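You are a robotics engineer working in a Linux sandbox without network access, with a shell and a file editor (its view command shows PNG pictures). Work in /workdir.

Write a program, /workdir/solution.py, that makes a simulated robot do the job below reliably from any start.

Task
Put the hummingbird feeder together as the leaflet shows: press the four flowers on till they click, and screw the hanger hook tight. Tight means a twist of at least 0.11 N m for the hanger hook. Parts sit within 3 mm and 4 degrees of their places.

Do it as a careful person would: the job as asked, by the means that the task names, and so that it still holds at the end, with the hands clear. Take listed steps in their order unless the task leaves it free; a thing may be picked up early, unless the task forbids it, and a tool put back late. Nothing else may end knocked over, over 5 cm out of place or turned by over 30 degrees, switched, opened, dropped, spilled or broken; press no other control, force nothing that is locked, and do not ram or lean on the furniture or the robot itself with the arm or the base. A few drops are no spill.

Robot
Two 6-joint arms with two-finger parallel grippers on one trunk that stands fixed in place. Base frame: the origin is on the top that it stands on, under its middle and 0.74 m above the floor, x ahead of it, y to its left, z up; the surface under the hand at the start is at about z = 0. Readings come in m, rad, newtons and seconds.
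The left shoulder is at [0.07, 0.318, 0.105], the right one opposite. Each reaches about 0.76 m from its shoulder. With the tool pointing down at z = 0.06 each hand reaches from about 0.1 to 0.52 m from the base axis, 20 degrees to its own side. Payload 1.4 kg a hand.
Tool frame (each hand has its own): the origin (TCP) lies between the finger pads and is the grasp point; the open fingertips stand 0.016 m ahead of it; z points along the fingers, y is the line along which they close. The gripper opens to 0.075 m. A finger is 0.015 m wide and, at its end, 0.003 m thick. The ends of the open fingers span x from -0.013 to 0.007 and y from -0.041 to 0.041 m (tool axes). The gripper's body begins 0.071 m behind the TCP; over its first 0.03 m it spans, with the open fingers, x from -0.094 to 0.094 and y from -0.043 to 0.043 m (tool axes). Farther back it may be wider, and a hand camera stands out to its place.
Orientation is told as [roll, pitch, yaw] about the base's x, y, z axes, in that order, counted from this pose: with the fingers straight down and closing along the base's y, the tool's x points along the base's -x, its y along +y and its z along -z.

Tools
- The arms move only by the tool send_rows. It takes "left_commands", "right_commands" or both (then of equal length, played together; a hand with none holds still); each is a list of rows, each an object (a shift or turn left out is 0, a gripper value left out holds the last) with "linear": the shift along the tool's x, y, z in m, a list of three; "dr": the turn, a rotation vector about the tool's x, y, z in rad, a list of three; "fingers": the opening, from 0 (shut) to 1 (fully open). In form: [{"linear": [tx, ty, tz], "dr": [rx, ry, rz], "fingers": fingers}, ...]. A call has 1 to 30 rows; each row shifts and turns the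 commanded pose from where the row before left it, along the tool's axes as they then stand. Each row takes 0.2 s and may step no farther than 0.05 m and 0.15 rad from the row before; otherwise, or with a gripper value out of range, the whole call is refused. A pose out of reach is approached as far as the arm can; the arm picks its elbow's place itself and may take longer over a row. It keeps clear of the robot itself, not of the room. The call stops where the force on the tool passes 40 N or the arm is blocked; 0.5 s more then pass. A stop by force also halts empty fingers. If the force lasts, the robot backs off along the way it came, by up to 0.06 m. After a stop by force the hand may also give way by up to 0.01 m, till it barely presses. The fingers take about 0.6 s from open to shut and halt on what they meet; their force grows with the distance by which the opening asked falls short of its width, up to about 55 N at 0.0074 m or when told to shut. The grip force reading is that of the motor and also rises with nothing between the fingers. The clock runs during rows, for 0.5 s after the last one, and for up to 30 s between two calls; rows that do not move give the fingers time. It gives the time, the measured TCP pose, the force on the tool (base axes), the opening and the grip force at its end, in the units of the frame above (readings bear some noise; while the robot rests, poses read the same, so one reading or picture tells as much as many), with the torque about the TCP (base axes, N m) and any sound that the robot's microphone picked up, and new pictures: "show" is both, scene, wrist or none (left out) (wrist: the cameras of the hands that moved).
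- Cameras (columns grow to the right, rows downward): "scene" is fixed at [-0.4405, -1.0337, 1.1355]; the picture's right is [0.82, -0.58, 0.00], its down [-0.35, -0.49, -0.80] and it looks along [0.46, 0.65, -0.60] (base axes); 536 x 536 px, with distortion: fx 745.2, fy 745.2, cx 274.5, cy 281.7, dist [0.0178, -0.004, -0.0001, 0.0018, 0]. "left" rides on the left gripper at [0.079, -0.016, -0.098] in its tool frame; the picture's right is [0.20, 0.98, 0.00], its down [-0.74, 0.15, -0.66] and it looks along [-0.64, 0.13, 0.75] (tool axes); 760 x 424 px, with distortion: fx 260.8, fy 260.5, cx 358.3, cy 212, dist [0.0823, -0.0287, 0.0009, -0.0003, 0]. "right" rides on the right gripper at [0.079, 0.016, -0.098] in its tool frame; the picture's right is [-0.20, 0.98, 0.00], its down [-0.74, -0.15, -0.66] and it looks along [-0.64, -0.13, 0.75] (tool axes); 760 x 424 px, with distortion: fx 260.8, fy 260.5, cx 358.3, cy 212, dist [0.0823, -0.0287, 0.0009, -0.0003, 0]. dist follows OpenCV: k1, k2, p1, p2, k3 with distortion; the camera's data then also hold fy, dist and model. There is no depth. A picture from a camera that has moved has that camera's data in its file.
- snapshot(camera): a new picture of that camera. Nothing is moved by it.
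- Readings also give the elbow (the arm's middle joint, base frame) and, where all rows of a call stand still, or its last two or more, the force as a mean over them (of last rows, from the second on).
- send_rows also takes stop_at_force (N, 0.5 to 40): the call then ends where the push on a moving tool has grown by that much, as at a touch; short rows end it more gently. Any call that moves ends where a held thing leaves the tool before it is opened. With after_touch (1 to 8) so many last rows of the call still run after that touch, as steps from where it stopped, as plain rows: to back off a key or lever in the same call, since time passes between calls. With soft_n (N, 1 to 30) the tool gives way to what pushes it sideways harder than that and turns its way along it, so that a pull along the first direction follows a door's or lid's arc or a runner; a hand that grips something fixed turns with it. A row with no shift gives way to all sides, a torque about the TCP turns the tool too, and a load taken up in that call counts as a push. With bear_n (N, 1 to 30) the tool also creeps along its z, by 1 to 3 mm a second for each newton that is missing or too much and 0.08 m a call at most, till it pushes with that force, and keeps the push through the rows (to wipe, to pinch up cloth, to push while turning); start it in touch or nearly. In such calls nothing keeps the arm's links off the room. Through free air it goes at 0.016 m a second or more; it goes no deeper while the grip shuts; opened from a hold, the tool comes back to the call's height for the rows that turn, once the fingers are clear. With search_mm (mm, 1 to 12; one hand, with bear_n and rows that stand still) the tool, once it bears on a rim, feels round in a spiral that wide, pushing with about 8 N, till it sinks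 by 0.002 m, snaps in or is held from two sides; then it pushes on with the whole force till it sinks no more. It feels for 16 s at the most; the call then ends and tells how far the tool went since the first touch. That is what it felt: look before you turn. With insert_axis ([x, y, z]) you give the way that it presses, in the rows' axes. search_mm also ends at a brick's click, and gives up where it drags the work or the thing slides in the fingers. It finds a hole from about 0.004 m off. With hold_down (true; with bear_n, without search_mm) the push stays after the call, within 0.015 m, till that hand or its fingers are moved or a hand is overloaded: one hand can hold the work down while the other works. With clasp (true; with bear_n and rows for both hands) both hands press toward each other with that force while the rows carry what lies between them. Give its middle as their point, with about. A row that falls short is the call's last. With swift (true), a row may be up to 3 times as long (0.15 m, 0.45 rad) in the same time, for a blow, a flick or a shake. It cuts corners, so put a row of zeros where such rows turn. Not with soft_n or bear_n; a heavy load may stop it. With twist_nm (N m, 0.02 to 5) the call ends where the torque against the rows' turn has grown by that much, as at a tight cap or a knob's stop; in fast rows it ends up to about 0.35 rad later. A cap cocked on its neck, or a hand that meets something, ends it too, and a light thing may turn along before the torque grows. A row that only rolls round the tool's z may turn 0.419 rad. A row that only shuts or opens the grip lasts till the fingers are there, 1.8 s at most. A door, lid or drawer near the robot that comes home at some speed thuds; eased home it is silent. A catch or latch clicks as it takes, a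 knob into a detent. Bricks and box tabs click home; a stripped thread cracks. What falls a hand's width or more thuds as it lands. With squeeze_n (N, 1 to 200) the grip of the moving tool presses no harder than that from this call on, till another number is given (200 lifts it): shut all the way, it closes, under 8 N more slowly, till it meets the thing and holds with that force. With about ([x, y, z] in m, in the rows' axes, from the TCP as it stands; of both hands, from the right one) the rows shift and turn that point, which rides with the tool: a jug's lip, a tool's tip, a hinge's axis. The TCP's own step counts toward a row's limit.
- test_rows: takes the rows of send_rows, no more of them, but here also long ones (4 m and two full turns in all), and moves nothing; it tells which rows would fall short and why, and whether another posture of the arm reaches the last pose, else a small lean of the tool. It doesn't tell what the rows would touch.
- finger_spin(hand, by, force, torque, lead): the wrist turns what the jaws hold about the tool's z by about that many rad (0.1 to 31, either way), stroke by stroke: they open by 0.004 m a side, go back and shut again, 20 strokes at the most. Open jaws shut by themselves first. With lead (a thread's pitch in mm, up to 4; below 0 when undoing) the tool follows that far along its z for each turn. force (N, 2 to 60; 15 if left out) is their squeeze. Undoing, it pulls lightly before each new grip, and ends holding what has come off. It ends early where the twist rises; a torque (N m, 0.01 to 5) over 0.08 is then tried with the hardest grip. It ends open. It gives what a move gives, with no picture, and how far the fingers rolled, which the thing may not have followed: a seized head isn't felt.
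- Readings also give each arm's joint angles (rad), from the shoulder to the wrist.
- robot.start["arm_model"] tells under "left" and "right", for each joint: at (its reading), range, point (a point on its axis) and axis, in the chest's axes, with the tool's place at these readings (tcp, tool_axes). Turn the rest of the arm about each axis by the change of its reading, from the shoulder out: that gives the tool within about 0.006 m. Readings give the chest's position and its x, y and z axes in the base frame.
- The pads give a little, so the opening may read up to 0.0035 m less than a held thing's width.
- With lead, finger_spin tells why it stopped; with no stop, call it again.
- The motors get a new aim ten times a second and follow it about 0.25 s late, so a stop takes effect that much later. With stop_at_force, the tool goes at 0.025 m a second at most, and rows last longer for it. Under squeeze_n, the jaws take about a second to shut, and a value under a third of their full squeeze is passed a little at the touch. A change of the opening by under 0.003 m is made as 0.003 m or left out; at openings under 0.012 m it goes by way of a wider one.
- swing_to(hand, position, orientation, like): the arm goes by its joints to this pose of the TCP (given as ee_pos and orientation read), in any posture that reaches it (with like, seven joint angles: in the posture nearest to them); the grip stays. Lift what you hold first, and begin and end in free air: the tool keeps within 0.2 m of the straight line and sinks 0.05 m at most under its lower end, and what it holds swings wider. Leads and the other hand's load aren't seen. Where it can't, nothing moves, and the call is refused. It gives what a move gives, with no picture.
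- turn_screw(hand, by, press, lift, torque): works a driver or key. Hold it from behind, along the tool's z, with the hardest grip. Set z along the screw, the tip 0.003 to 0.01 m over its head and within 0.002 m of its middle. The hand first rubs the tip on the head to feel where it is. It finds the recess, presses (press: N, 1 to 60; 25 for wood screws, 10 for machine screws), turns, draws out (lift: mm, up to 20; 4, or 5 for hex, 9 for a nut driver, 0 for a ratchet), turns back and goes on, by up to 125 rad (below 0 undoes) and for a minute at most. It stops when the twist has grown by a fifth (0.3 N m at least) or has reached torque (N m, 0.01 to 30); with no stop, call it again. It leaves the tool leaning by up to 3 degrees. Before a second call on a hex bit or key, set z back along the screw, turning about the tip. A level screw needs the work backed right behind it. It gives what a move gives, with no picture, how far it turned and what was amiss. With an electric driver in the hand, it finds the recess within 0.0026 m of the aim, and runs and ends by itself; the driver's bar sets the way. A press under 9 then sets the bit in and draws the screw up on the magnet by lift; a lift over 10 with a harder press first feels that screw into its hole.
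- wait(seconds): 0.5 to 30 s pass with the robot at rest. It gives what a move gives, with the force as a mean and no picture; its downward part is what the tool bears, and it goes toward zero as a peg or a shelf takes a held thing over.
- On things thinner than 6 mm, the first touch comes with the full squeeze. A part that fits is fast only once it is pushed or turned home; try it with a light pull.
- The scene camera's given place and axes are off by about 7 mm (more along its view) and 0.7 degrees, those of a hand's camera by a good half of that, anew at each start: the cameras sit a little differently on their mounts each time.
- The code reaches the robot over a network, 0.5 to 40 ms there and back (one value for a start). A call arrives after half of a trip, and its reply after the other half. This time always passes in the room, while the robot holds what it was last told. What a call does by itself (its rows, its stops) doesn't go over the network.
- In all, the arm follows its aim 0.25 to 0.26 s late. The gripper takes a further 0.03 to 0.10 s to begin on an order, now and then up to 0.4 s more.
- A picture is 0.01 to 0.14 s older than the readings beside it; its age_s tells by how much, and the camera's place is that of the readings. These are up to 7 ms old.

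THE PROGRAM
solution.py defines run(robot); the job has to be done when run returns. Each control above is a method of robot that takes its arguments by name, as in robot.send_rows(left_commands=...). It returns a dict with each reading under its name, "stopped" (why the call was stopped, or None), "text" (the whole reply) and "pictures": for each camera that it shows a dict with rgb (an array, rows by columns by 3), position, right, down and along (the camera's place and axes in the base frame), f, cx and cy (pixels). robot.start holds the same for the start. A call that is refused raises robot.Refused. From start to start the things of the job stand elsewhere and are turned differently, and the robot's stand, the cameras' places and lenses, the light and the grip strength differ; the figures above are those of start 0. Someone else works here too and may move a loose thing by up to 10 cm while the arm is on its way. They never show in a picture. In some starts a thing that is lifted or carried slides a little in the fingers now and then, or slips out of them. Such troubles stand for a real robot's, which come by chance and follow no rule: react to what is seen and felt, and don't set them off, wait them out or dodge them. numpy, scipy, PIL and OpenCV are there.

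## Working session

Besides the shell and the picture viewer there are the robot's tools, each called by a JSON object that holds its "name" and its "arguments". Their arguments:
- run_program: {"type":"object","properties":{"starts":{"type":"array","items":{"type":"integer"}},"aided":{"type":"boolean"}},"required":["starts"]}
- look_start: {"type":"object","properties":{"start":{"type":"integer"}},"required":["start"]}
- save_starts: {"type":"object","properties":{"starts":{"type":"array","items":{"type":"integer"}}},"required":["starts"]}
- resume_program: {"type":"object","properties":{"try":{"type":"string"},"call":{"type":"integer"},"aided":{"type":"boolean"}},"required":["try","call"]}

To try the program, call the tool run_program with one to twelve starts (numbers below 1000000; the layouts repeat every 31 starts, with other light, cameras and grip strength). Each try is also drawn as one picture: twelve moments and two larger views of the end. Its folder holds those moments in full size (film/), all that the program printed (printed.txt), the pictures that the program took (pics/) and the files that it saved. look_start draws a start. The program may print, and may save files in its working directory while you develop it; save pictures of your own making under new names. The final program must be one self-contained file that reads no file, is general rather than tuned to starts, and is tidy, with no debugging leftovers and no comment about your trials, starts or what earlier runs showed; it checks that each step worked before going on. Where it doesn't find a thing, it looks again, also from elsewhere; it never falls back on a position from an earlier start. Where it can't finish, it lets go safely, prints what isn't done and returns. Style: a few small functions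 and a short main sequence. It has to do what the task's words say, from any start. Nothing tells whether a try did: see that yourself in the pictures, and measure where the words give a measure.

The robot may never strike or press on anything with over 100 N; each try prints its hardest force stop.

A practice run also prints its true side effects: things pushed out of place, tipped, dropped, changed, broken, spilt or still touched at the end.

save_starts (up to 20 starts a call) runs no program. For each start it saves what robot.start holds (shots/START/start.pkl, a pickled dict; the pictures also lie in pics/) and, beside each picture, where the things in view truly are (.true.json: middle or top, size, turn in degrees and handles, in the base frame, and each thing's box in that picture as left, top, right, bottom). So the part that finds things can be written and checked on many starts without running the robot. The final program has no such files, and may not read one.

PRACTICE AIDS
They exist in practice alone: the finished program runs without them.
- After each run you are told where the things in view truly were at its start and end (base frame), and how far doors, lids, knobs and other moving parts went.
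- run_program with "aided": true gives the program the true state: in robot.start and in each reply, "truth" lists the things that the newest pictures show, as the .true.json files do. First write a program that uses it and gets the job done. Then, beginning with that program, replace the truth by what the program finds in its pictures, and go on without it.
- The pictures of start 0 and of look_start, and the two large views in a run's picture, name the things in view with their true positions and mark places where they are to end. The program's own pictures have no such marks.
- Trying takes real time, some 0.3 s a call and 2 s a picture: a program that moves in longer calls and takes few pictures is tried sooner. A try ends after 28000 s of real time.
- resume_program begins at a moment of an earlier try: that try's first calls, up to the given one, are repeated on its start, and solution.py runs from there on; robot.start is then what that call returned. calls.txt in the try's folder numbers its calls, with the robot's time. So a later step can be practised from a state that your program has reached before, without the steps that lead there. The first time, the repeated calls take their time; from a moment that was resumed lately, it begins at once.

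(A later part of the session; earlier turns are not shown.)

{"name": "run_program", "arguments": {"starts": [29,1,5,22], "aided": true}}

```text
start 29: the program crashed; ended at 210 s after 138 calls; force stops 0; side effects: none; picture: runs/009_start29/film.png
truly, at the start (base frame, m): nectar dish middle [0.307, -0.22, 0.048], turned 62.0 degrees; perch ring middle [0.308, 0.002, 0.006], turned -87.0 degrees; feeder cover middle [0.411, -0.469, 0.015], turned 3.0 degrees; ant moat middle [0.065, -0.089, 0.013], turned -171.0 degrees; feeder flower middle [0.148, -0.248, 0.008], turned -89.0 degrees; feeder flower middle [0.174, -0.451, 0.008], turned 106.0 degrees; feeder flower middle [0.103, -0.536, 0.008], turned 165.0 degrees; feeder flower middle [0.294, -0.484, 0.008], turned 34.0 degrees; hanger hook middle [0.367, 0.19, 0.011], turned -42.0 degrees; yellow plant label middle [0.391, 0.35, 0.03], turned -90.0 degrees; pink plant label middle [0.389, 0.39, 0.03], turned -90.0 degrees; purple pot middle [0.302, 0.362, 0.037], turned -90.0 degrees; hook block middle [0.416, 0.186, 0.01], turned -102.0 degrees; purple plant label middle [0.389, 0.43, 0.03], turned -90.0 degrees; label stand middle [0.39, 0.41, 0.011], turned -90.0 degrees; blue plant label middle [0.389, 0.47, 0.03], turned -90.0 degrees
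truly, at the end (base frame, m): nectar dish middle [0.307, -0.221, 0.048], turned 62.0 degrees; perch ring middle [0.306, -0.221, 0.024], turned -81.0 degrees; feeder cover middle [0.308, -0.222, 0.05], turned 38.0 degrees; ant moat middle [0.065, -0.089, 0.013], turned -171.0 degrees; feeder flower middle [0.148, -0.248, 0.008], turned -89.0 degrees; feeder flower middle [0.174, -0.451, 0.008], turned 106.0 degrees; feeder flower middle [0.294, -0.484, 0.008], turned 34.0 degrees; blue pot middle [0.215, 0.362, 0.037], turned -90.0 degrees; purple pot middle [0.302, 0.362, 0.037], turned -90.0 degrees; yellow plant label middle [0.391, 0.35, 0.03], turned -90.0 degrees; pink pot middle [0.215, 0.45, 0.037], turned -90.0 degrees; pink plant label middle [0.389, 0.39, 0.03], turned -90.0 degrees; yellow pot middle [0.302, 0.45, 0.037], turned -90.0 degrees; purple plant label middle [0.389, 0.43, 0.03], turned -90.0 degrees; label stand middle [0.39, 0.41, 0.011], turned -90.0 degrees; blue plant label middle [0.389, 0.47, 0.03], turned -90.0 degrees
4 [-0.2 -0.4 -0.3  4.  -1.6  1.8]
   spot feeder 0.96 [ 2.7  0.1 -0.5]
   chi 1.52 [1.4]
  [126 192s] over e[-0.  -0.3 -0.1] 0.3d f[6 2 2] w32.4 | true z 105 tilt 0 off [0 0] dish [0.307, -0.22] t0
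  [127 193s] down 55 e[-0.1  0.1  0.2] 0.4d f[-1  0  2] w32.4 | true z 86 tilt 0 off [1 0] dish [0.307, -0.22] t0
  [128 195s] down 35 e[-0.3 -0.5 -2.4] 0.8d f[-1  0  2] w32.4 | true z 62 tilt 1 off [ 0 -1] dish [0.307, -0.22] t0
  [129 197s] down 12 e[-0.3 -0.3 -2.2] 0.5d f[-1 -1  2] w32.4 | true z 40 tilt 1 off [0 0] dish [0.307, -0.22] t0
  [130 198s] down 0 e[-0.4 -0.   3.7] 0.8d f[ 3 -2 11] w32.4 | true z 35 tilt 0 off [0 0] dish [0.307, -0.22] t0
  [131 200s] down -3 e[-0.5 -0.3  6.4] 0.1d f[7 2 8] w32.4 | true z 35 tilt 0 off [0 0] dish [0.307, -0.22] t0
   placed 0.18 [ 0.8 -1.3  3.7] tilt [0.4 0.2]
   spot feeder 0.67 [-0.9  0.4  0.6]
   chi 1.51 [1.6]
  [136 205s] done e[0. 0. 0.] 0.0d f[-1  1 -4] w74.9 | true z 35 tilt 0 off [ 1 -1] dish [0.307, -0.221] t0
== checkpoint cover call 136 t 205 cpu 19 real 272
 take feeder flower right cost 1.92 pitch -30 [ 0.57  0.16  2.32  1.17  1.54 -0.07]
["right hand out of reach, approached as far as the arm can: row 18 (row 18: the arm would meet the robot's body; short by 0.007 m and 0.087 rad)"]
Traceback (most recent call last):
  File "solution.py", line 16, in run
    p=B.part(FLOWER);seat=(.0476,0,BRIM+FLAT);arm,tool=offer(B,p,seat,.03)
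                                                       ~~~~~^^^^^^^^^^^^^^
  File "/tmp/core_27917.py", line 959, in offer
    plan = take(bench, part, lambda: bench.plan(part, feeder.pose @ pose(seat) @ SPINS, rise))
  File "/tmp/core_27917.py", line 915, in take
    arm.travel(arm.reach(raised(plan.grasp, HOVER)), opening=.075)
    ~~~~~~~~~~^^^^^^^^^^^^^^^^^^^^^^^^^^^^^^^^^^^^^^^^^^^^^^^^^^^^
  File "/tmp/core_27917.py", line 494, in travel
    self.follow([*path[self.margin(path) > .02], joints], **options)
    ~~~~~~~~~~~^^^^^^^^^^^^^^^^^^^^^^^^^^^^^^^^^^^^^^^^^^^^^^^^^^^^^
  File "/tmp/core_27917.py", line 462, in follow
    return self.send(aims, **options)
           ~~~~~~~~~^^^^^^^^^^^^^^^^^
  File "/tmp/core_27917.py", line 443, in send
    raise Trouble(f'the {self.hand} arm was stopped: {reason}')
core.Trouble: the right arm was stopped: out of reach

start 1: the program ran to its end; ended at 266 s after 171 calls; force stops 0; side effects: none; picture: runs/009_start1/film.png
truly, at the start (base frame, m): nectar dish middle [0.197, -0.005, 0.048], turned -108.0 degrees; perch ring middle [0.371, 0.234, 0.006], turned -89.0 degrees; feeder cover middle [0.465, -0.269, 0.015], turned 109.0 degrees; ant moat middle [0.209, 0.234, 0.013], turned -78.0 degrees; feeder flower middle [0.224, -0.136, 0.008], turned 11.0 degrees; feeder flower middle [0.276, -0.308, 0.008], turned 105.0 degrees; feeder flower middle [0.33, -0.02, 0.008], turned 179.0 degrees; feeder flower middle [0.446, -0.069, 0.008], turned 11.0 degrees; hanger hook middle [0.222, 0.371, 0.011], turned -17.0 degrees; hook block middle [0.395, 0.415, 0.01], turned -90.0 degrees; feeder leaflet middle [0.594, 0.099, 0.133], turned -88.0 degrees; yellow plant label middle [0.441, 0.6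, 0.03], turned -90.0 degrees; purple pot middle [0.352, 0.612, 0.037], turned -90.0 degrees; blue pot middle [0.265, 0.612, 0.037], turned -90.0 degrees; pink plant label middle [0.439, 0.64, 0.03], turned -90.0 degrees; label stand middle [0.44, 0.66, 0.011], turned -90.0 degrees
truly, at the end (base frame, m): nectar dish middle [0.198, -0.005, 0.048], turned -108.0 degrees; perch ring middle [0.198, -0.006, 0.024], turned -178.0 degrees; feeder cover middle [0.199, -0.004, 0.05], turned 142.0 degrees; ant moat middle [0.209, 0.234, 0.013], turned -78.0 degrees; feeder flower middle [0.193, 0.043, 0.054], turned -7.0 degrees; feeder flower middle [0.276, -0.308, 0.008], turned 105.0 degrees; feeder flower middle [0.33, -0.02, 0.008], turned 179.0 degrees; feeder flower middle [0.446, -0.069, 0.008], turned 11.0 degrees; hanger hook middle [0.222, 0.371, 0.011], turned -17.0 degrees; hook block middle [0.395, 0.415, 0.01], turned -90.0 degrees; feeder leaflet middle [0.594, 0.099, 0.133], turned -88.0 degrees; blue pot middle [0.265, 0.612, 0.037], turned -90.0 degrees; purple pot middle [0.352, 0.612, 0.037], turned -90.0 degrees
32.8 | true z 82 tilt 1 off [1 1] dish [0.197, -0.005] t0
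  [122 201s] down 35 e[-0.6 -0.9 -0.8] 0.2d f[-1 -1  2] w32.8 | true z 63 tilt 1 off [1 0] dish [0.197, -0.005] t0
  [123 203s] down 12 e[-1.  -1.6 -0.5] 0.6d f[-1  0  3] w32.8 | true z 40 tilt 1 off [ 0 -1] dish [0.198, -0.005] t0
  [124 204s] down 0 e[-0.7 -1.3  4.6] 0.4d f[ 0  2 10] w32.8 | true z 35 tilt 0 off [1 0] dish [0.198, -0.005] t0
  [125 206s] down -3 e[-1.3 -0.8  7.5] 0.4d f[ 2  4 12] w32.8 | true z 35 tilt 0 off [1 1] dish [0.198, -0.006] t0
   placed 0.5 [ 0.2 -0.1  5.4] tilt [-1.2 -1.7]
   spot feeder 0.7 [0.4 0.  3. ]
   chi 1.19 [2.0]
  [131 212s] done e[0. 0. 0.] 0.0d f[-1 -1 -4] w74.8 | true z 35 tilt 0 off [1 0] dish [0.198, -0.005] t0
== checkpoint cover call 131 t 212 cpu 17 real 271
 take feeder flower right cost 0.29 pitch 10 [ 0.8  -0.09  2.31  0.83  1.4  -0.96]
   spot feeder flower 0.92 [-1.5 -1.3  3.5]
   chi 1.22 [4.2]
  [139 226s] at grasp e[-0.1  0.5 -0.7] 0.2d f[ 2 -1 -4] w49.7 
  [140 228s] shut e[ 0.2  0.7 -0.2] 0.3d f[1 1 0] w28.6 
  [141 230s] lifted e[-2.6 -1.7  0.4] 0.6d f[-1  0 -4] w28.6 | true z 51 tilt 0
   held 0.96 [-1.3 -0.5  2.4 19.4  0.9  2.6]
   spot feeder 0.66 [-1.8  2.  -0.6]
   chi 1.21 [1.4]
  [151 243s] over e[ 1.3 -0.1  1.4] 0.4d f[4 8 3] w28.6 | true z 74 tilt 0 off [0 2] dish [0.198, -0.005] t0
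  [158 250s] near e[-1.4 -0.2  0.4] 0.2d f[-4 -7 -3] w28.6 | true z 54 tilt 1 off [-2  2] dish [0.198, -0.005] t0
== checkpoint flower call 158 t 250 cpu 18 real 321
  [159 251s] down 5 e[-1.1 -0.7 -0.2] 0.2d f[-2  0  3] w28.6 | true z 47 tilt 1 off [1 1] dish [0.198, -0.005] t0
  [160 253s] down 0 e[-0.9 -0.6  4.5] 0.2d f[0 2 8] w28.6 | true z 47 tilt 1 off [1 1] dish [0.198, -0.005] t0
  [161 254s] down -4 e[-1.  -0.5  8.4] 0.3d f[ 0  2 11] w28.6 | true z 47 tilt 1 off [1 1] dish [0.198, -0.005] t0
  [162 256s] down -8 e[-0.8 -0.7 12.1] 0.6d f[ 1  3 13] w28.6 | true z 47 tilt 0 off [1 1] dish [0.198, -0.005] t0
  [163 257s] down -12 e[-0.9 -0.8 15.3] 0.9d f[ 0  2 14] w28.6 | true z 47 tilt 1 off [0 1] dish [0.198, -0.005] t0
  [164 259s] down -16 e[-1.1 -1.4 18.2] 1.3d f[-1  2 17] w28.6 | true z 46 tilt 1 off [0 0] dish [0.198, -0.005] t0 heard: snap
  [165 260s] down -20 e[-1.  -1.3 21.9] 1.4d f[-2  0 17] w28.6 | true z 46 tilt 1 off [0 0] dish [0.198, -0.005] t0
   placed 0.99 [ 0.1 -2.5  8.5] tilt [ 0.2 -1.3]
   spot feeder 0.59 [1.  0.2 1.3]
  [171 266s] done e[0. 0. 0.] 0.0d f[ 0  2 -3] w75.0 | true z 46 tilt 0 off [0 0] dish [0.198, -0.005] t0

start 5: the program crashed; ended at 176 s after 109 calls; force stops 0; side effects: none; picture: runs/009_start5/film.png
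truly, at the start (base frame, m): nectar dish middle [0.352, 0.097, 0.048], turned -4.0 degrees; perch ring middle [0.298, 0.348, 0.006], turned 100.0 degrees; feeder cover middle [0.481, -0.132, 0.015], turned -131.0 degrees; ant moat middle [0.462, 0.427, 0.013], turned 5.0 degrees; feeder flower middle [0.171, 0.064, 0.008], turned -36.0 degrees; feeder flower middle [0.195, 0.187, 0.008], turned -39.0 degrees; feeder flower middle [0.237, -0.152, 0.008], turned -178.0 degrees; feeder flower middle [0.335, -0.16, 0.008], turned -100.0 degrees; hanger hook middle [0.403, 0.594, 0.009], turned -110.0 degrees; feeder leaflet middle [0.609, 0.304, 0.133], turned -88.0 degrees; hook block middle [0.395, 0.515, 0.01], turned -90.0 degrees; yellow plant label middle [0.441, 0.7, 0.03], turned -90.0 degrees; purple pot middle [0.352, 0.712, 0.037], turned -90.0 degrees
truly, at the end (base frame, m): nectar dish middle [0.352, 0.097, 0.048], turned -4.0 degrees; perch ring middle [0.353, 0.096, 0.024], turned 28.0 degrees; feeder cover middle [0.481, -0.132, 0.015], turned -131.0 degrees; ant moat middle [0.462, 0.427, 0.013], turned 5.0 degrees; feeder flower middle [0.171, 0.064, 0.008], turned -36.0 degrees; feeder flower middle [0.195, 0.187, 0.008], turned -39.0 degrees; feeder flower middle [0.237, -0.152, 0.008], turned -178.0 degrees; feeder flower middle [0.335, -0.16, 0.008], turned -100.0 degrees; hanger hook middle [0.403, 0.594, 0.009], turned -110.0 degrees; hook block middle [0.395, 0.515, 0.01], turned -90.0 degrees; feeder leaflet middle [0.609, 0.304, 0.133], turned -88.0 degrees
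chi 1.36 19.5 [('dish', 2.6), ('ring', 3.2), ('over', 5.6), ('ower', 6.1), ('ower', 4.9), ('ower', 3.9), ('ower', 3.4), ('moat', 1.9), ('hook', 0.3)]
== checkpoint survey call 70 t 106 cpu 15 real 141
 dish [-3. 13.];  ring [-14.   9.]; cover [-2. 21.]; lower [-7.  5.]; lower [-3.  7.]; lower [ 7. 14.]; lower [9. 9.];  moat [-21.  14.]; 
 take perch ring left cost 0.23 pitch 0 [0.2  0.06 2.2  0.85 1.54 0.01]
   spot perch ring 0.92 [-3.3  0.8  1.5]
   chi 1.3 [1.6]
  [77 131s] at grasp e[-0.1  0.6 -1.2] 0.1d f[5 1 0] w21.3 
  [78 132s] shut e[-0.1  0.6 -1.2] 0.1d f[4 1 1] w4.4 
  [79 134s] lifted e[-2.8  1.2 -1.8] 0.7d f[ 0  1 -5] w4.4 | true z 48 tilt 1
   held 0.88 [ -1.6   0.1  -1.1   0.9 -10.9  20.7]
   spot nectar dish 0.81 [-1.1  0.7  3.6]
   chi 1.27 [2.7]
  [90 149s] over e[-0.5  0.1 -1.4] 0.5d f[-4  4 -3] w4.4 | true z 103 tilt 1 off [ 1 -3] dish [0.352, 0.097] t0
  [97 157s] down 12 e[-1.9  0.5 -0.1] 0.3d f[0 0 2] w4.4 | true z 28 tilt 1 off [ 1 -1] dish [0.352, 0.097] t0
  [98 158s] down 0 e[-1.5 -0.   1. ] 0.4d f[0 0 5] w4.4 | true z 17 tilt 1 off [ 1 -1] dish [0.352, 0.097] t0
   placed 0.84 [-1.  1. -0.] tilt [0.1 0.4]
   spot feeder 0.86 [ 0.1 -0.   1.4]
   chi 1.29 [1.3]
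  [103 164s] done e[0. 0. 0.] 0.0d f[-1  0 -4] w75.0 | true z 18 tilt 0 off [ 1 -1] dish [0.352, 0.097] t0
== checkpoint ring call 103 t 164 cpu 16 real 207
 take feeder cover right cost 0.74 pitch 30 [ 0.37  0.42  1.71  0.55  1.53 -0.11]
   spot feeder cover 0.49 [ 4.5  3.  -7. ]
Traceback (most recent call last):
  File "solution.py", line 14, in run
    p=B.part(COVER);seat=(0,0,BRIM);arm,tool=offer(B,p,seat,.075,.11)
                                             ~~~~~^^^^^^^^^^^^^^^^^^^
  File "/tmp/core_37606.py", line 959, in offer
    plan = take(bench, part, lambda: bench.plan(part, feeder.pose @ pose(seat) @ SPINS, rise))
  File "/tmp/core_37606.py", line 917, in take
    raise Trouble(f'the {part.shape.name} is gone')
core.Trouble: the feeder cover is gone

start 22: the program crashed; ended at 183 s after 111 calls; force stops 0; side effects: hf cover is still touched; picture: runs/009_start22/film.png
truly, at the start (base frame, m): nectar dish middle [0.365, 0.145, 0.048], turned 175.0 degrees; perch ring middle [0.224, 0.385, 0.006], turned 87.0 degrees; feeder cover middle [0.408, -0.159, 0.015], turned -41.0 degrees; ant moat middle [0.415, 0.394, 0.013], turned -25.0 degrees; feeder flower middle [0.264, -0.137, 0.008], turned -132.0 degrees; feeder flower middle [0.132, 0.112, 0.008], turned 96.0 degrees; feeder flower middle [0.297, -0.004, 0.008], turned 39.0 degrees; hanger hook middle [0.524, 0.512, 0.009], turned 97.0 degrees; feeder leaflet middle [0.597, 0.211, 0.133], turned -93.0 degrees; hook block middle [0.435, 0.532, 0.01], turned -79.0 degrees; yellow plant label middle [0.441, 0.7, 0.03], turned -90.0 degrees; purple pot middle [0.352, 0.712, 0.037], turned -90.0 degrees
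truly, at the end (base frame, m): nectar dish middle [0.365, 0.146, 0.048], turned 175.0 degrees; perch ring middle [0.364, 0.146, 0.024], turned -54.0 degrees; feeder cover middle [0.36, 0.256, 0.122], turned 6.0 degrees; ant moat middle [0.415, 0.394, 0.013], turned -25.0 degrees; feeder flower middle [0.264, -0.137, 0.008], turned -132.0 degrees; feeder flower middle [0.216, 0.123, 0.008], turned -69.0 degrees; feeder flower middle [0.132, 0.112, 0.008], turned 96.0 degrees; feeder flower middle [0.297, -0.004, 0.008], turned 39.0 degrees; hanger hook middle [0.524, 0.512, 0.009], turned 97.0 degrees; feeder leaflet middle [0.597, 0.211, 0.133], turned -93.0 degrees; hook block middle [0.435, 0.532, 0.01], turned -79.0 degrees
chi 1.35 7.7 [('dish', 5.0), ('ring', 4.3), ('over', 6.1), ('ower', 4.7), ('ower', 4.0), ('ower', 3.3), ('ower', 3.3), ('moat', 2.6), ('hook', 0.2)]
== checkpoint survey call 65 t 100 cpu 15 real 137
 dish [-8.  1.];  ring [-8.  0.]; cover [-5.  7.]; lower [-7.  1.]; lower [-6.  1.]; lower [-6.  3.]; lower [-8.  3.];  moat [-13.  -4.]; 
 take perch ring left cost 0.25 pitch 0 [-0.32  0.1   2.14  0.87  1.52  0.77]
   spot perch ring 0.93 [ 1.4  0.4 -0.1]
   chi 1.27 [0.7]
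  [70 123s] at grasp e[-0.8  0.1 -0.9] 0.2d f[0 0 4] w20.6 
  [71 124s] shut e[-0.3 -0.  -1.4] 0.3d f[ 0 -1  4] w4.3 
  [72 126s] lifted e[-1.   0.1 -2.2] 0.6d f[ 0  0 -4] w4.3 | true z 49 tilt 0
   held 0.8 [ 0.6 -0.1  0.2 -1.3  0.5 -2.7]
   spot nectar dish 0.79 [ 4.1 -1.6 -0.1]
   chi 1.3 [2.9]
  [83 143s] over e[-0.2  0.6 -0.4] 0.4d f[ 1  0 -4] w4.3 | true z 105 tilt 1 off [ 2 -2] dish [0.365, 0.145] t0
  [91 152s] down 12 e[ 1.3 -1.6 10.9] 0.8d f[ 0 -1 12] w4.3 | true z 39 tilt 2 off [ 4 -4] dish [0.365, 0.145] t0
  [92 154s] down 0 e[ 0.2 -2.9 19.9] 1.2d f[-1 -4 20] w4.6 | true z 34 tilt 7 off [ 2 -3] dish [0.365, 0.146] t0
   placed 0.82 [-3.   4.  -0.4] tilt [0.6 0.5]
   spot feeder 0.83 [-0.2 -0.2 -0.6]
   chi 1.29 [1.3]
  [97 159s] done e[0. 0. 0.] 0.0d f[ 0 -1 -3] w74.9 | true z 18 tilt 0 off [-1  0] dish [0.365, 0.146] t0
== checkpoint ring call 97 t 159 cpu 16 real 207
 take feeder cover left cost 0.79 pitch 30 [0.92 0.89 0.94 0.76 1.59 0.07]
   spot feeder cover 1.0 [ 0.4 -6.4  0.1]
   chi 1.31 [2.4]
  [106 172s] at grasp e[ 0.2 -0.2 -1.2] 0.6d f[  7 -10   3] w51.8 
  [107 173s] shut e[ 0.2 -0.9 -2. ] 0.5d f[ 10 -11   3] w32.6 
  [108 175s] lifted e[-2.3  3.2 -2.6] 0.9d f[-10  11  -6] w32.6 | true z 48 tilt 1
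   held 0.72 [ -0.9  -0.9  -0.3  -0.4  -3.8 -11.9]
   spot feeder 0.38 [ 0.3  0.3 -2.2]
Traceback (most recent call last):
  File "solution.py", line 14, in run
    p=B.part(COVER);seat=(0,0,BRIM);arm,tool=offer(B,p,seat,.075,.11)
                                             ~~~~~^^^^^^^^^^^^^^^^^^^
  File "/tmp/core_65209.py", line 967, in offer
    raise Trouble('the feeder is gone')
core.Trouble: the feeder is gone
```

```bash
cd /workdir; ls; ls src dev runs; wc -l src/*.py; cat solution.py
```

```text
dev
pics
runs
shots
solution.py
src
start0
dev:
__pycache__
a.png
b.png
c0.png
c17.png
ctl.py
d1.py
f1.py
f2.py
f3.py
f4.py
fing.npy
fing.py
h1.py
k1.py
kin.py
l1.py
l2.py
lay.png
lay.py
lib.py
m1.png
mont.py
obs5.pkl
off.py
p1.py
rec.py
s1.py
s2.py
s3.py
s4.py
s5.py
shapes.py
sil.py
t1.py
t2.py
t3.py
t4.py
t5.py
t6.py
vis.py

runs:
002_start1
004_start1
005_start29
006_start29
007_start29
008_start0
008_start12
008_start17
008_start24
008_start30
008_start7
009_start1
009_start22
009_start29
009_start5

src:
a_geo.py
b_shape.py
c_view.py
d_arm.py
e_scene.py
f_bench.py
g_task.py
   63 src/a_geo.py
  106 src/b_shape.py
  154 src/c_view.py
  202 src/d_arm.py
  203 src/e_scene.py
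  171 src/f_bench.py
  108 src/g_task.py
 1007 total
import sys; sys.path.insert(0,'/workdir/dev')
import rec,time
C=rec.build();from core import *
def run(robot):
    R=rec.Rec(robot)
    try:
        B=Bench(R);B.survey();rec.save(R,'survey',B)
        for p in B.parts:
            t=rec.truth_of(R,p.shape.name,p.pose[:3,3])
            if t and p.shape is not HOOK: print(p.shape.name[-5:],((p.pose[:3,3]-t['centre'])[:2]*1e3).round(),end='; ')
        print()
        p=B.part(RING);seat=(0,0,LEDGE);arm,tool=offer(B,p,seat,.088)
        arm.move(raised(tool,.028));arm.settle(raised(tool,.028));lower(arm,tool,(.012,0),p,seat);let_go(arm,p,.08);confirm(B,arm,p,seat);rec.save(R,'ring',B)
        p=B.part(COVER);seat=(0,0,BRIM);arm,tool=offer(B,p,seat,.075,.11)
        lower(arm,tool,(.055,.035,.012,0,-.003),p,seat);let_go(arm,p,.07);confirm(B,arm,p,seat);rec.save(R,'cover',B)
        p=B.part(FLOWER);seat=(.0476,0,BRIM+FLAT);arm,tool=offer(B,p,seat,.03)
        arm.move(raised(tool,.011));arm.settle(raised(tool,.011));tell(arm,'near',raised(tool,.011),p,seat);rec.save(R,'flower',B,arm,p,tool,seat)
        lower(arm,tool,(.005,0,-.004,-.008,-.012,-.016,-.020),p,seat);arm.move(tool);let_go(arm,p);confirm(B,arm,p,seat)
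    finally: R.dump()
```

```bash
cd /workdir; cat src/a_geo.py src/b_shape.py src/c_view.py
```

```text
from dataclasses import dataclass
from functools import cached_property, lru_cache

import cv2
import numpy as np
from scipy.linalg import block_diag
from scipy.spatial.transform import Rotation

norm, inv, rad = np.linalg.norm, np.linalg.inv, np.radians
UP = np.array([0., 0., 1.])
DOWN = np.diag([-1., 1., -1.])


# ---------------------------------------------------------------- poses (4 x 4 matrices)

def rot(vector):
    return cv2.Rodrigues(np.array(vector, float))[0]


def rotvec(matrix):
    return Rotation.from_matrix(matrix).as_rotvec()


def pose(place=(0, 0, 0), axes=np.eye(3)):
    result = np.eye(4)
    result[:3, :3], result[:3, 3] = axes, place
    return result


def moved(start, step):
    """The pose shifted by step[:3] and turned about its own origin by step[3:]."""
    return pose(start[:3, 3] + step[:3], rot(step[3:]) @ start[:3, :3])


def gap(start, end):
    """The step that takes one pose to the other."""
    return np.r_[end[:3, 3] - start[:3, 3], rotvec(end[:3, :3] @ start[:3, :3].T)]


def raised(start, height):
    return pose(height * UP) @ start


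def spun(angle):
    return pose(axes=rot(angle * UP))


def apply(frame, points):
    return points @ frame[:3, :3].T + frame[:3, 3]


def heading(angle):
    return np.array([np.cos(angle), np.sin(angle), 0])


def bearing(vector):
    return np.arctan2(vector[1], vector[0])


def wrap(angle, period=2 * np.pi):
    return (angle + period / 2) % period - period / 2


# ---------------------------------------------------------------- shapes (given in mm, as convex pieces)

def lathe(*profile, at=(0, 0), corners=32):
    turns = np.arange(corners) * 2 * np.pi / corners
    return np.concatenate([np.c_[at[0] + r * np.cos(turns), at[1] + r * np.sin(turns), np.full(corners, z)]
                           for r, z in profile]) / 1000


def band(inner, outer, low, high):
    cuts = lathe((inner, low), (outer, low), (inner, high), (outer, high), corners=64).reshape(4, -1, 3)
    return [np.r_[cuts[:, k - 1], cuts[:, k]] for k in range(64)]


def box(xs, ys, zs):
    return np.array([[x, y, z] for x in xs for y in ys for z in zs]) / 1000


def around(piece, count):
    return [piece @ rot(2 * np.pi * k / count * UP).T for k in range(count)]


def wire(radius, path):
    ball = lathe((.7 * radius, -.7 * radius), (radius, 0), (.7 * radius, .7 * radius), corners=8)
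    return [np.r_[ball + a, ball + b] for a, b in zip(path, path[1:])]


def lifted(pieces, height):
    return [piece + height * UP for piece in pieces]


def jaws(opening):
    """Both fingers, from cuts along the tool's z: front edge, outer face, back edge, inner face."""
    cuts = [np.array([[front, 0, z], [front, outer, z], [back, inner, z]]) / 1000 + [0, opening / 2, 0]
            for z, front, outer, back, inner in FINGER]
    return [np.r_[a, b] * [1, side, 1] for a, b in zip(cuts, cuts[1:]) for side in (1, -1)]


def hand(opening):
    """Points all over the hand: fingers, palm, camera and wrist."""
    blocks = [box(np.linspace(-94, 7, 6), np.linspace(-75, 75, 7), (-71, -95)),
              box((50, 80, 105), (-38, 0, 38), (-85, -115)), box((-85, -44, 0), (-40, 0, 40), (-130, -180))]
    return np.concatenate(jaws(opening) + blocks)


@dataclass(eq=False)
class Shape:
    name: str
    layers: list            # (colour, pieces); each layer hides those after it
    holes: list = ()        # rims of dark holes
    turns: tuple = (0,)     # turns about its axis, in degrees, from which a fit is started
    radius: float = 0
    sign: tuple = ()        # to search by: colour, its contrast, inner and outer radius, heights
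    grip: tuple = ()        # height of the fingertips, width, and gap of the open fingers

    @property
    def pieces(self):
        return [piece for _, pieces in self.layers for piece in pieces]


FINGER = [(16, 6.4, 2.5, -5.4, .1), (12, 6.3, 3.5, -9, 0), (2, 6.3, 5.2, -18.1, .15), (-11, 6.5, 7.4, -29.8, .9),
          (-25, 6.6, 13, -42.5, 1.7), (-40, 6.6, 19.3, -56.1, 2.7), (-71, 6.6, 32, -84, 4.6)]
PALM = box((7, -90), (-80, 80), (-45, -90))
LEDGE, BRIM, FLAT, HUB, PEG, TIP = .018, .0315, .0109, .0285, .0182, .096
BANDS = band(93, 98, 0, 10.5) + band(68.2, 72, 0, 10.3)
LID = [lathe((72, 0), (72, 8.7), (69.5, 10.9), corners=64), lathe((16, 10), (16, 27.5), (15, 28.5))]
LID += around(lathe((5, 10), (5, 18.2), at=(47.6, 0), corners=12), 4)
PORTS = around(lathe((1.75, 18.2), at=(47.6, 0), corners=12), 4)
THREAD = lathe((2.8, 85), (2.8, 95), (2, 96))
LOOP = [(.0133 * np.cos(a), 0, .1018 + .0133 * np.sin(a)) for a in np.linspace(-.8, 3.73, 10)]

DISH = Shape('nectar dish', [('yellow', [lathe((4.7, 2.3), (4.7, 88.7)), THREAD]),
                             ('pale', [lathe((62, 0), (67, 15), corners=64),
                                       lathe((72.5, 14.4), (72.5, 18), corners=64),
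                                       lathe((67.8, 18), (67.8, 37.5), corners=64)])],
             radius=.0725, sign=('yellow', .2, 0, .005, (.02, .045, .07)), grip=(.065, .0095, .04))
RING = Shape('perch ring', [('red', BANDS + around(box((70, 94), (-3, 3), (2.4, 8.3)), 8))], turns=range(0, 45, 9),
             radius=.098, sign=('red', .33, .068, .098, (.006,)), grip=(.002, .005, .021))
COVER = Shape('feeder cover', [('red', LID)], [lathe((5.7, 28.5), corners=12)] + PORTS, turns=range(0, 90, 10),
              radius=.072, sign=('red', .33, 0, .072, (.008,)), grip=(.0135, .032, .052))
FLOWER = Shape('feeder flower', [('yellow', [lathe((8.5, 0), (8.5, 12))]
                                  + around(lathe((6.3, 14.5), (6.3, 15.8), at=(8.8, 0)), 5))],
               [lathe((1.7, 11), corners=12)], turns=range(0, 72, 18),
               radius=.015, sign=('yellow', .33, 0, .015, (.012,)), grip=(.004, .028, .05))
MOAT = Shape('ant moat', [('green', [lathe((24.6, 0), (25.5, 23), corners=48), lathe((9.5, 20), (9.5, 25.5))])],
             [lathe((5.7, 25.5), corners=12)],
             radius=.0255, sign=('green', .33, 0, .026, (.013,)), grip=(.005, .051, .075))
HOOK = Shape('hanger hook', [('yellow', [lathe((7.8, 0), (7.8, 15)), lathe((12.4, 12.2), (12.4, 26.3))]
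                              + wire(1.75, [(0, 0, .025), (0, 0, .0845)] + LOOP))], turns=range(0, 360, 30),
             radius=.07, sign=('yellow', .2, 0, .013, (.014,)), grip=(.003, .0035, .024))


def assembly(fitted):
    """The feeder's shape with these parts on the dish; fitted holds each one's shape and pose on it."""
    def placed(kind):
        return [apply(seat, piece) for shape, seat in fitted if shape is kind for piece in shape.pieces]

    covered = bool(placed(COVER))
    floor = max([2.3] + [1000 * piece[:, 2].max() for piece in placed(COVER) + placed(MOAT)])
    flowers = [seat[:2, 3] for shape, seat in fitted if shape is FLOWER]
    ports = [port for port in PORTS if covered and all(norm(port[0, :2] - at) > .02 for at in flowers)]
    layers = [('yellow', [lathe((4.7, floor), (4.7, 88.7)), THREAD]), ('green', placed(MOAT)),
              ('yellow', placed(FLOWER)), ('red', placed(COVER) + placed(RING))]
    return Shape('feeder', [layer for layer in layers if layer[1]], lifted(ports, BRIM), radius=RING.radius,
                 turns=range(0, 360, 10), sign=('red', .3, 0 if covered else .068, .098, (.028,)), grip=DISH.grip)


# ---------------------------------------------------------------- pictures

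SWELL = .5      # pixels by which blur may move an outline


@dataclass
class Fit:
    frame: np.ndarray           # the pose in the camera's frame
    share: float                # how much of the outline lies on edges
    information: np.ndarray     # what the picture alone tells of the pose
    pull: np.ndarray            # how hard it pulls the pose away from the guess


def sample(image, pixels):
    """Values at pixel places given as rows x columns x 2; NaN outside the picture."""
    return cv2.remap(image, pixels.astype(np.float32), None, cv2.INTER_LINEAR,
                     borderMode=cv2.BORDER_CONSTANT, borderValue=(np.nan,) * 4)


def grown(mask, pixels):
    return cv2.dilate(mask, np.ones((2 * pixels + 1,) * 2, np.uint8))


class Picture:
    """A hand camera's picture, to which shapes can be fitted."""

    def __init__(self, data):
        self.data, self.lens = data, data['dist']
        self.focus, self.centre = np.array([data['f'], data['fy']]), np.array([data['cx'], data['cy']])

    @property
    @lru_cache(2)
    def maps(self):
        """The smoothed picture, and how much each pixel has of each part's colour."""
        rgb = cv2.GaussianBlur(self.data['rgb'].astype(np.float32), (0, 0), .7)
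        log = np.log(cv2.GaussianBlur(rgb, (0, 0), .7) + 12)
        red, blue = log[..., 0] - log[..., 1], log[..., 2] - log[..., 1]
        return dict(rgb=rgb, red=np.minimum(red + .8 * blue, .45), green=np.minimum(-2 * red, .2),
                    yellow=np.minimum(-blue, .8), pale=np.minimum(2 * (blue - red), 0), dark=-log[..., 0])

    def project(self, points):
        """Pixels of points given in the camera's frame."""
        flat = points[..., :2] / np.maximum(points[..., 2:], 1e-3)
        x, y = flat[..., 0], flat[..., 1]
        r2 = np.minimum(x * x + y * y, 3)
        k1, k2, p1, p2 = self.lens[:4]
        skew = np.stack([2 * p1 * x * y + p2 * (r2 + 2 * x * x), p1 * (r2 + 2 * y * y) + 2 * p2 * x * y], -1)
        return (flat * (1 + k1 * r2 + k2 * r2 * r2)[..., None] + skew) * self.focus + self.centre

    def paint(self, pieces, frame):
        """The mask of convex pieces that stand at a pose in the camera's frame, and their edges."""
        mask, edges, first = np.zeros(self.data['rgb'].shape[:2], np.uint8), [np.zeros((0, 2), int)], 0
        points = apply(frame, np.concatenate(pieces))
        pixels = self.project(points).astype(np.float32)
        for piece in pieces:
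            ahead = first + np.flatnonzero(points[first:first + len(piece), 2] > .01)
            first += len(piece)
            if len(ahead) > 2:
                hull = ahead[cv2.convexHull(pixels[ahead], returnPoints=False)[:, 0]]
                cv2.fillConvexPoly(mask, np.round(pixels[hull] * 16).astype(np.int32), 1, 8, 4)
                edges.append(np.array([hull, hull[np.arange(1 - len(hull), 1)]]).T)
        return mask.astype(np.float32), np.concatenate(edges), pixels

    def outline(self, pieces, frame, hidden):
        """Points along the visible outline of the pieces, their pixels and outward normals, and the mask."""
        mask, edges, pixels = self.paint(pieces, frame)
        along = pixels[edges[:, 1]] - pixels[edges[:, 0]]
        length = np.clip(norm(along, axis=1), 1e-6, 500)
        ends = np.r_[0, np.cumsum(length)]
        at = np.arange(1, ends[-1], 2 + ends[-1] / 5000)
        k = np.searchsorted(ends, at) - 1
        share = ((at - ends[k]) / length[k])[:, None]
        corners = np.concatenate(pieces)
        points = corners[edges[k, 0]] * (1 - share) + corners[edges[k, 1]] * share
        pixels, normals = self.project(apply(frame, points)), along[k, ::-1] * [1, -1] / length[k, None]
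        if not len(k):
            return points, pixels, normals, mask
        outside = sample(mask + hidden, pixels[:, None] + np.array([[1.7], [3]]) * normals[:, None])
        seen = (outside < .5).all(1) & (sample(hidden, pixels[:, None])[:, 0] < .5)
        self.dev = edges[k][seen], share[seen]  # DEV
        return points[seen], pixels[seen], normals[seen], mask

    def edges(self, colour, pixels, normals, reach):
        """How far along each normal the colour ends; NaN where it does not end within reach."""
        steps = np.arange(-reach - 1.5, reach + 1.6, .5)
        lines = pixels[:, None] + steps[:, None] * normals[:, None]
        beside = normals[:, None, ::-1] * [1, -1]
        level = sum(sample(self.maps[colour], lines + side * beside) for side in (-1, 0, 1)) / 3
        fall = np.maximum(np.nan_to_num(level[:, :-4] - level[:, 4:]), 0)
        found = fall.max(1) > .06
        fall = np.sqrt(fall) * np.exp(-(steps[2:-2] / max(reach, 4)) ** 2 / 3)
        if reach <= 2:
            rgb = np.nan_to_num(sum(sample(self.maps['rgb'], lines + side * beside) for side in (-1, 0, 1)))
            level = (rgb * (rgb[:, :1] - rgb[:, -1:])).sum(2)
            fall = fall * (level[:, :-4] - level[:, 4:])
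        k = fall[:, 1:-1].argmax(1) + 1
        before, peak, after = (fall[np.arange(len(k)), k + i] for i in (-1, 0, 1))
        fine = np.clip((before - after) / np.minimum(before - 2 * peak + after, -1e-9), -2, 2) / 4
        return np.where(found, steps[2:-2][k] + fine, np.nan)

    def spot(self, rim, reach):
        """The shift in pixels that brings a hole's rim onto a dark spot; NaN if there is none."""
        steps = np.linspace(-reach, reach, 21)
        shifts = np.stack(np.meshgrid(steps, steps), -1).reshape(-1, 1, 2)
        spokes = rim - rim.mean(0)
        margin = spokes * (.2 + 1 / norm(spokes, axis=1, keepdims=True))
        inner, outer = (sample(self.maps['dark'], rim + shifts + side * margin) for side in (-1, 1))
        score = np.nan_to_num((inner - outer).mean(1) + (inner.min(1) - outer.max(1)))
        return shifts[score.argmax(), 0] if score.max() > .15 else np.full(2, np.nan)

    def match(self, shape, frame, hidden, reach):
        """How far the picture's features lie from a shape's, and how a step of its pose moves them.

        The slope's last column is for blur, which swells or shrinks the whole outline.
        """
        rows = [np.zeros((0, 9))]
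        for hole in shape.holes:
            rim = self.project(apply(frame, hole))
            if (sample(hidden, rim[None]) < .5).all() and np.ptp(rim, axis=0).max() > 3:
                found = np.c_[[hole.mean(0)] * 2, np.eye(2), self.spot(rim, reach), [rim.mean(0)] * 2, [0, 0]]
                rows.append(np.tile(found, (8, 1)))
        for colour, pieces in shape.layers:
            points, pixels, normals, mask = self.outline(pieces, frame, hidden)
            hidden = hidden + grown(mask, 2)
            if len(points):
                off = self.edges(colour, pixels, normals, reach)
                rows.append(np.c_[points, normals, off, pixels, np.ones(len(off))])
        rows = np.concatenate(rows)
        self.dev_rows = rows  # DEV
        arms = rows[:, :3] @ frame[:3, :3].T
        nudged = self.project((arms + frame[:3, 3])[:, None] + 1e-5 * np.eye(3))
        slope = ((nudged - rows[:, None, 6:8]) * rows[:, None, 3:5]).sum(2) / 1e-5
        return rows[:, 5], np.c_[slope, np.cross(arms, slope), rows[:, 8]]

    def fit(self, shape, guess, doubt, hidden, reaches, start=None):
        """Fit a shape's pose in the camera's frame; doubt is the covariance of the guess."""
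        frame, prior = guess if start is None else start, block_diag(inv(doubt), SWELL ** -2)
        for reach in reaches:
            off, slope = self.match(shape, frame, hidden, reach)
            total, found = len(off), np.isfinite(off)
            if found.sum() < 12:
                return Fit(guess, 0, np.zeros((6, 6)), np.zeros(6))
            off, slope, step, drift = off[found], slope[found], np.zeros(7), np.r_[gap(guess, frame), 0]
            for scale in reach * np.array([1, .6, .4, .3, .25, .25]):
                weight = 1 / (1 + ((off - slope @ step) / scale) ** 2) / (scale ** 2 * (2 + total / 40))
                told = slope.T @ (weight[:, None] * slope)
                step = np.linalg.solve(told + prior, slope.T @ (weight * off) - prior @ drift)
            frame = moved(frame, step[:6])
        self.dev_swell = step[6]  # DEV
        share = (np.abs(off - slope @ step) < 1).sum() / max(total, 25)
        told = told[:6, :6] - np.outer(told[6, :6], told[6, :6]) / (told[6, 6] + prior[6, 6])
        return Fit(frame, share, told, inv(doubt) @ gap(guess, frame))
```

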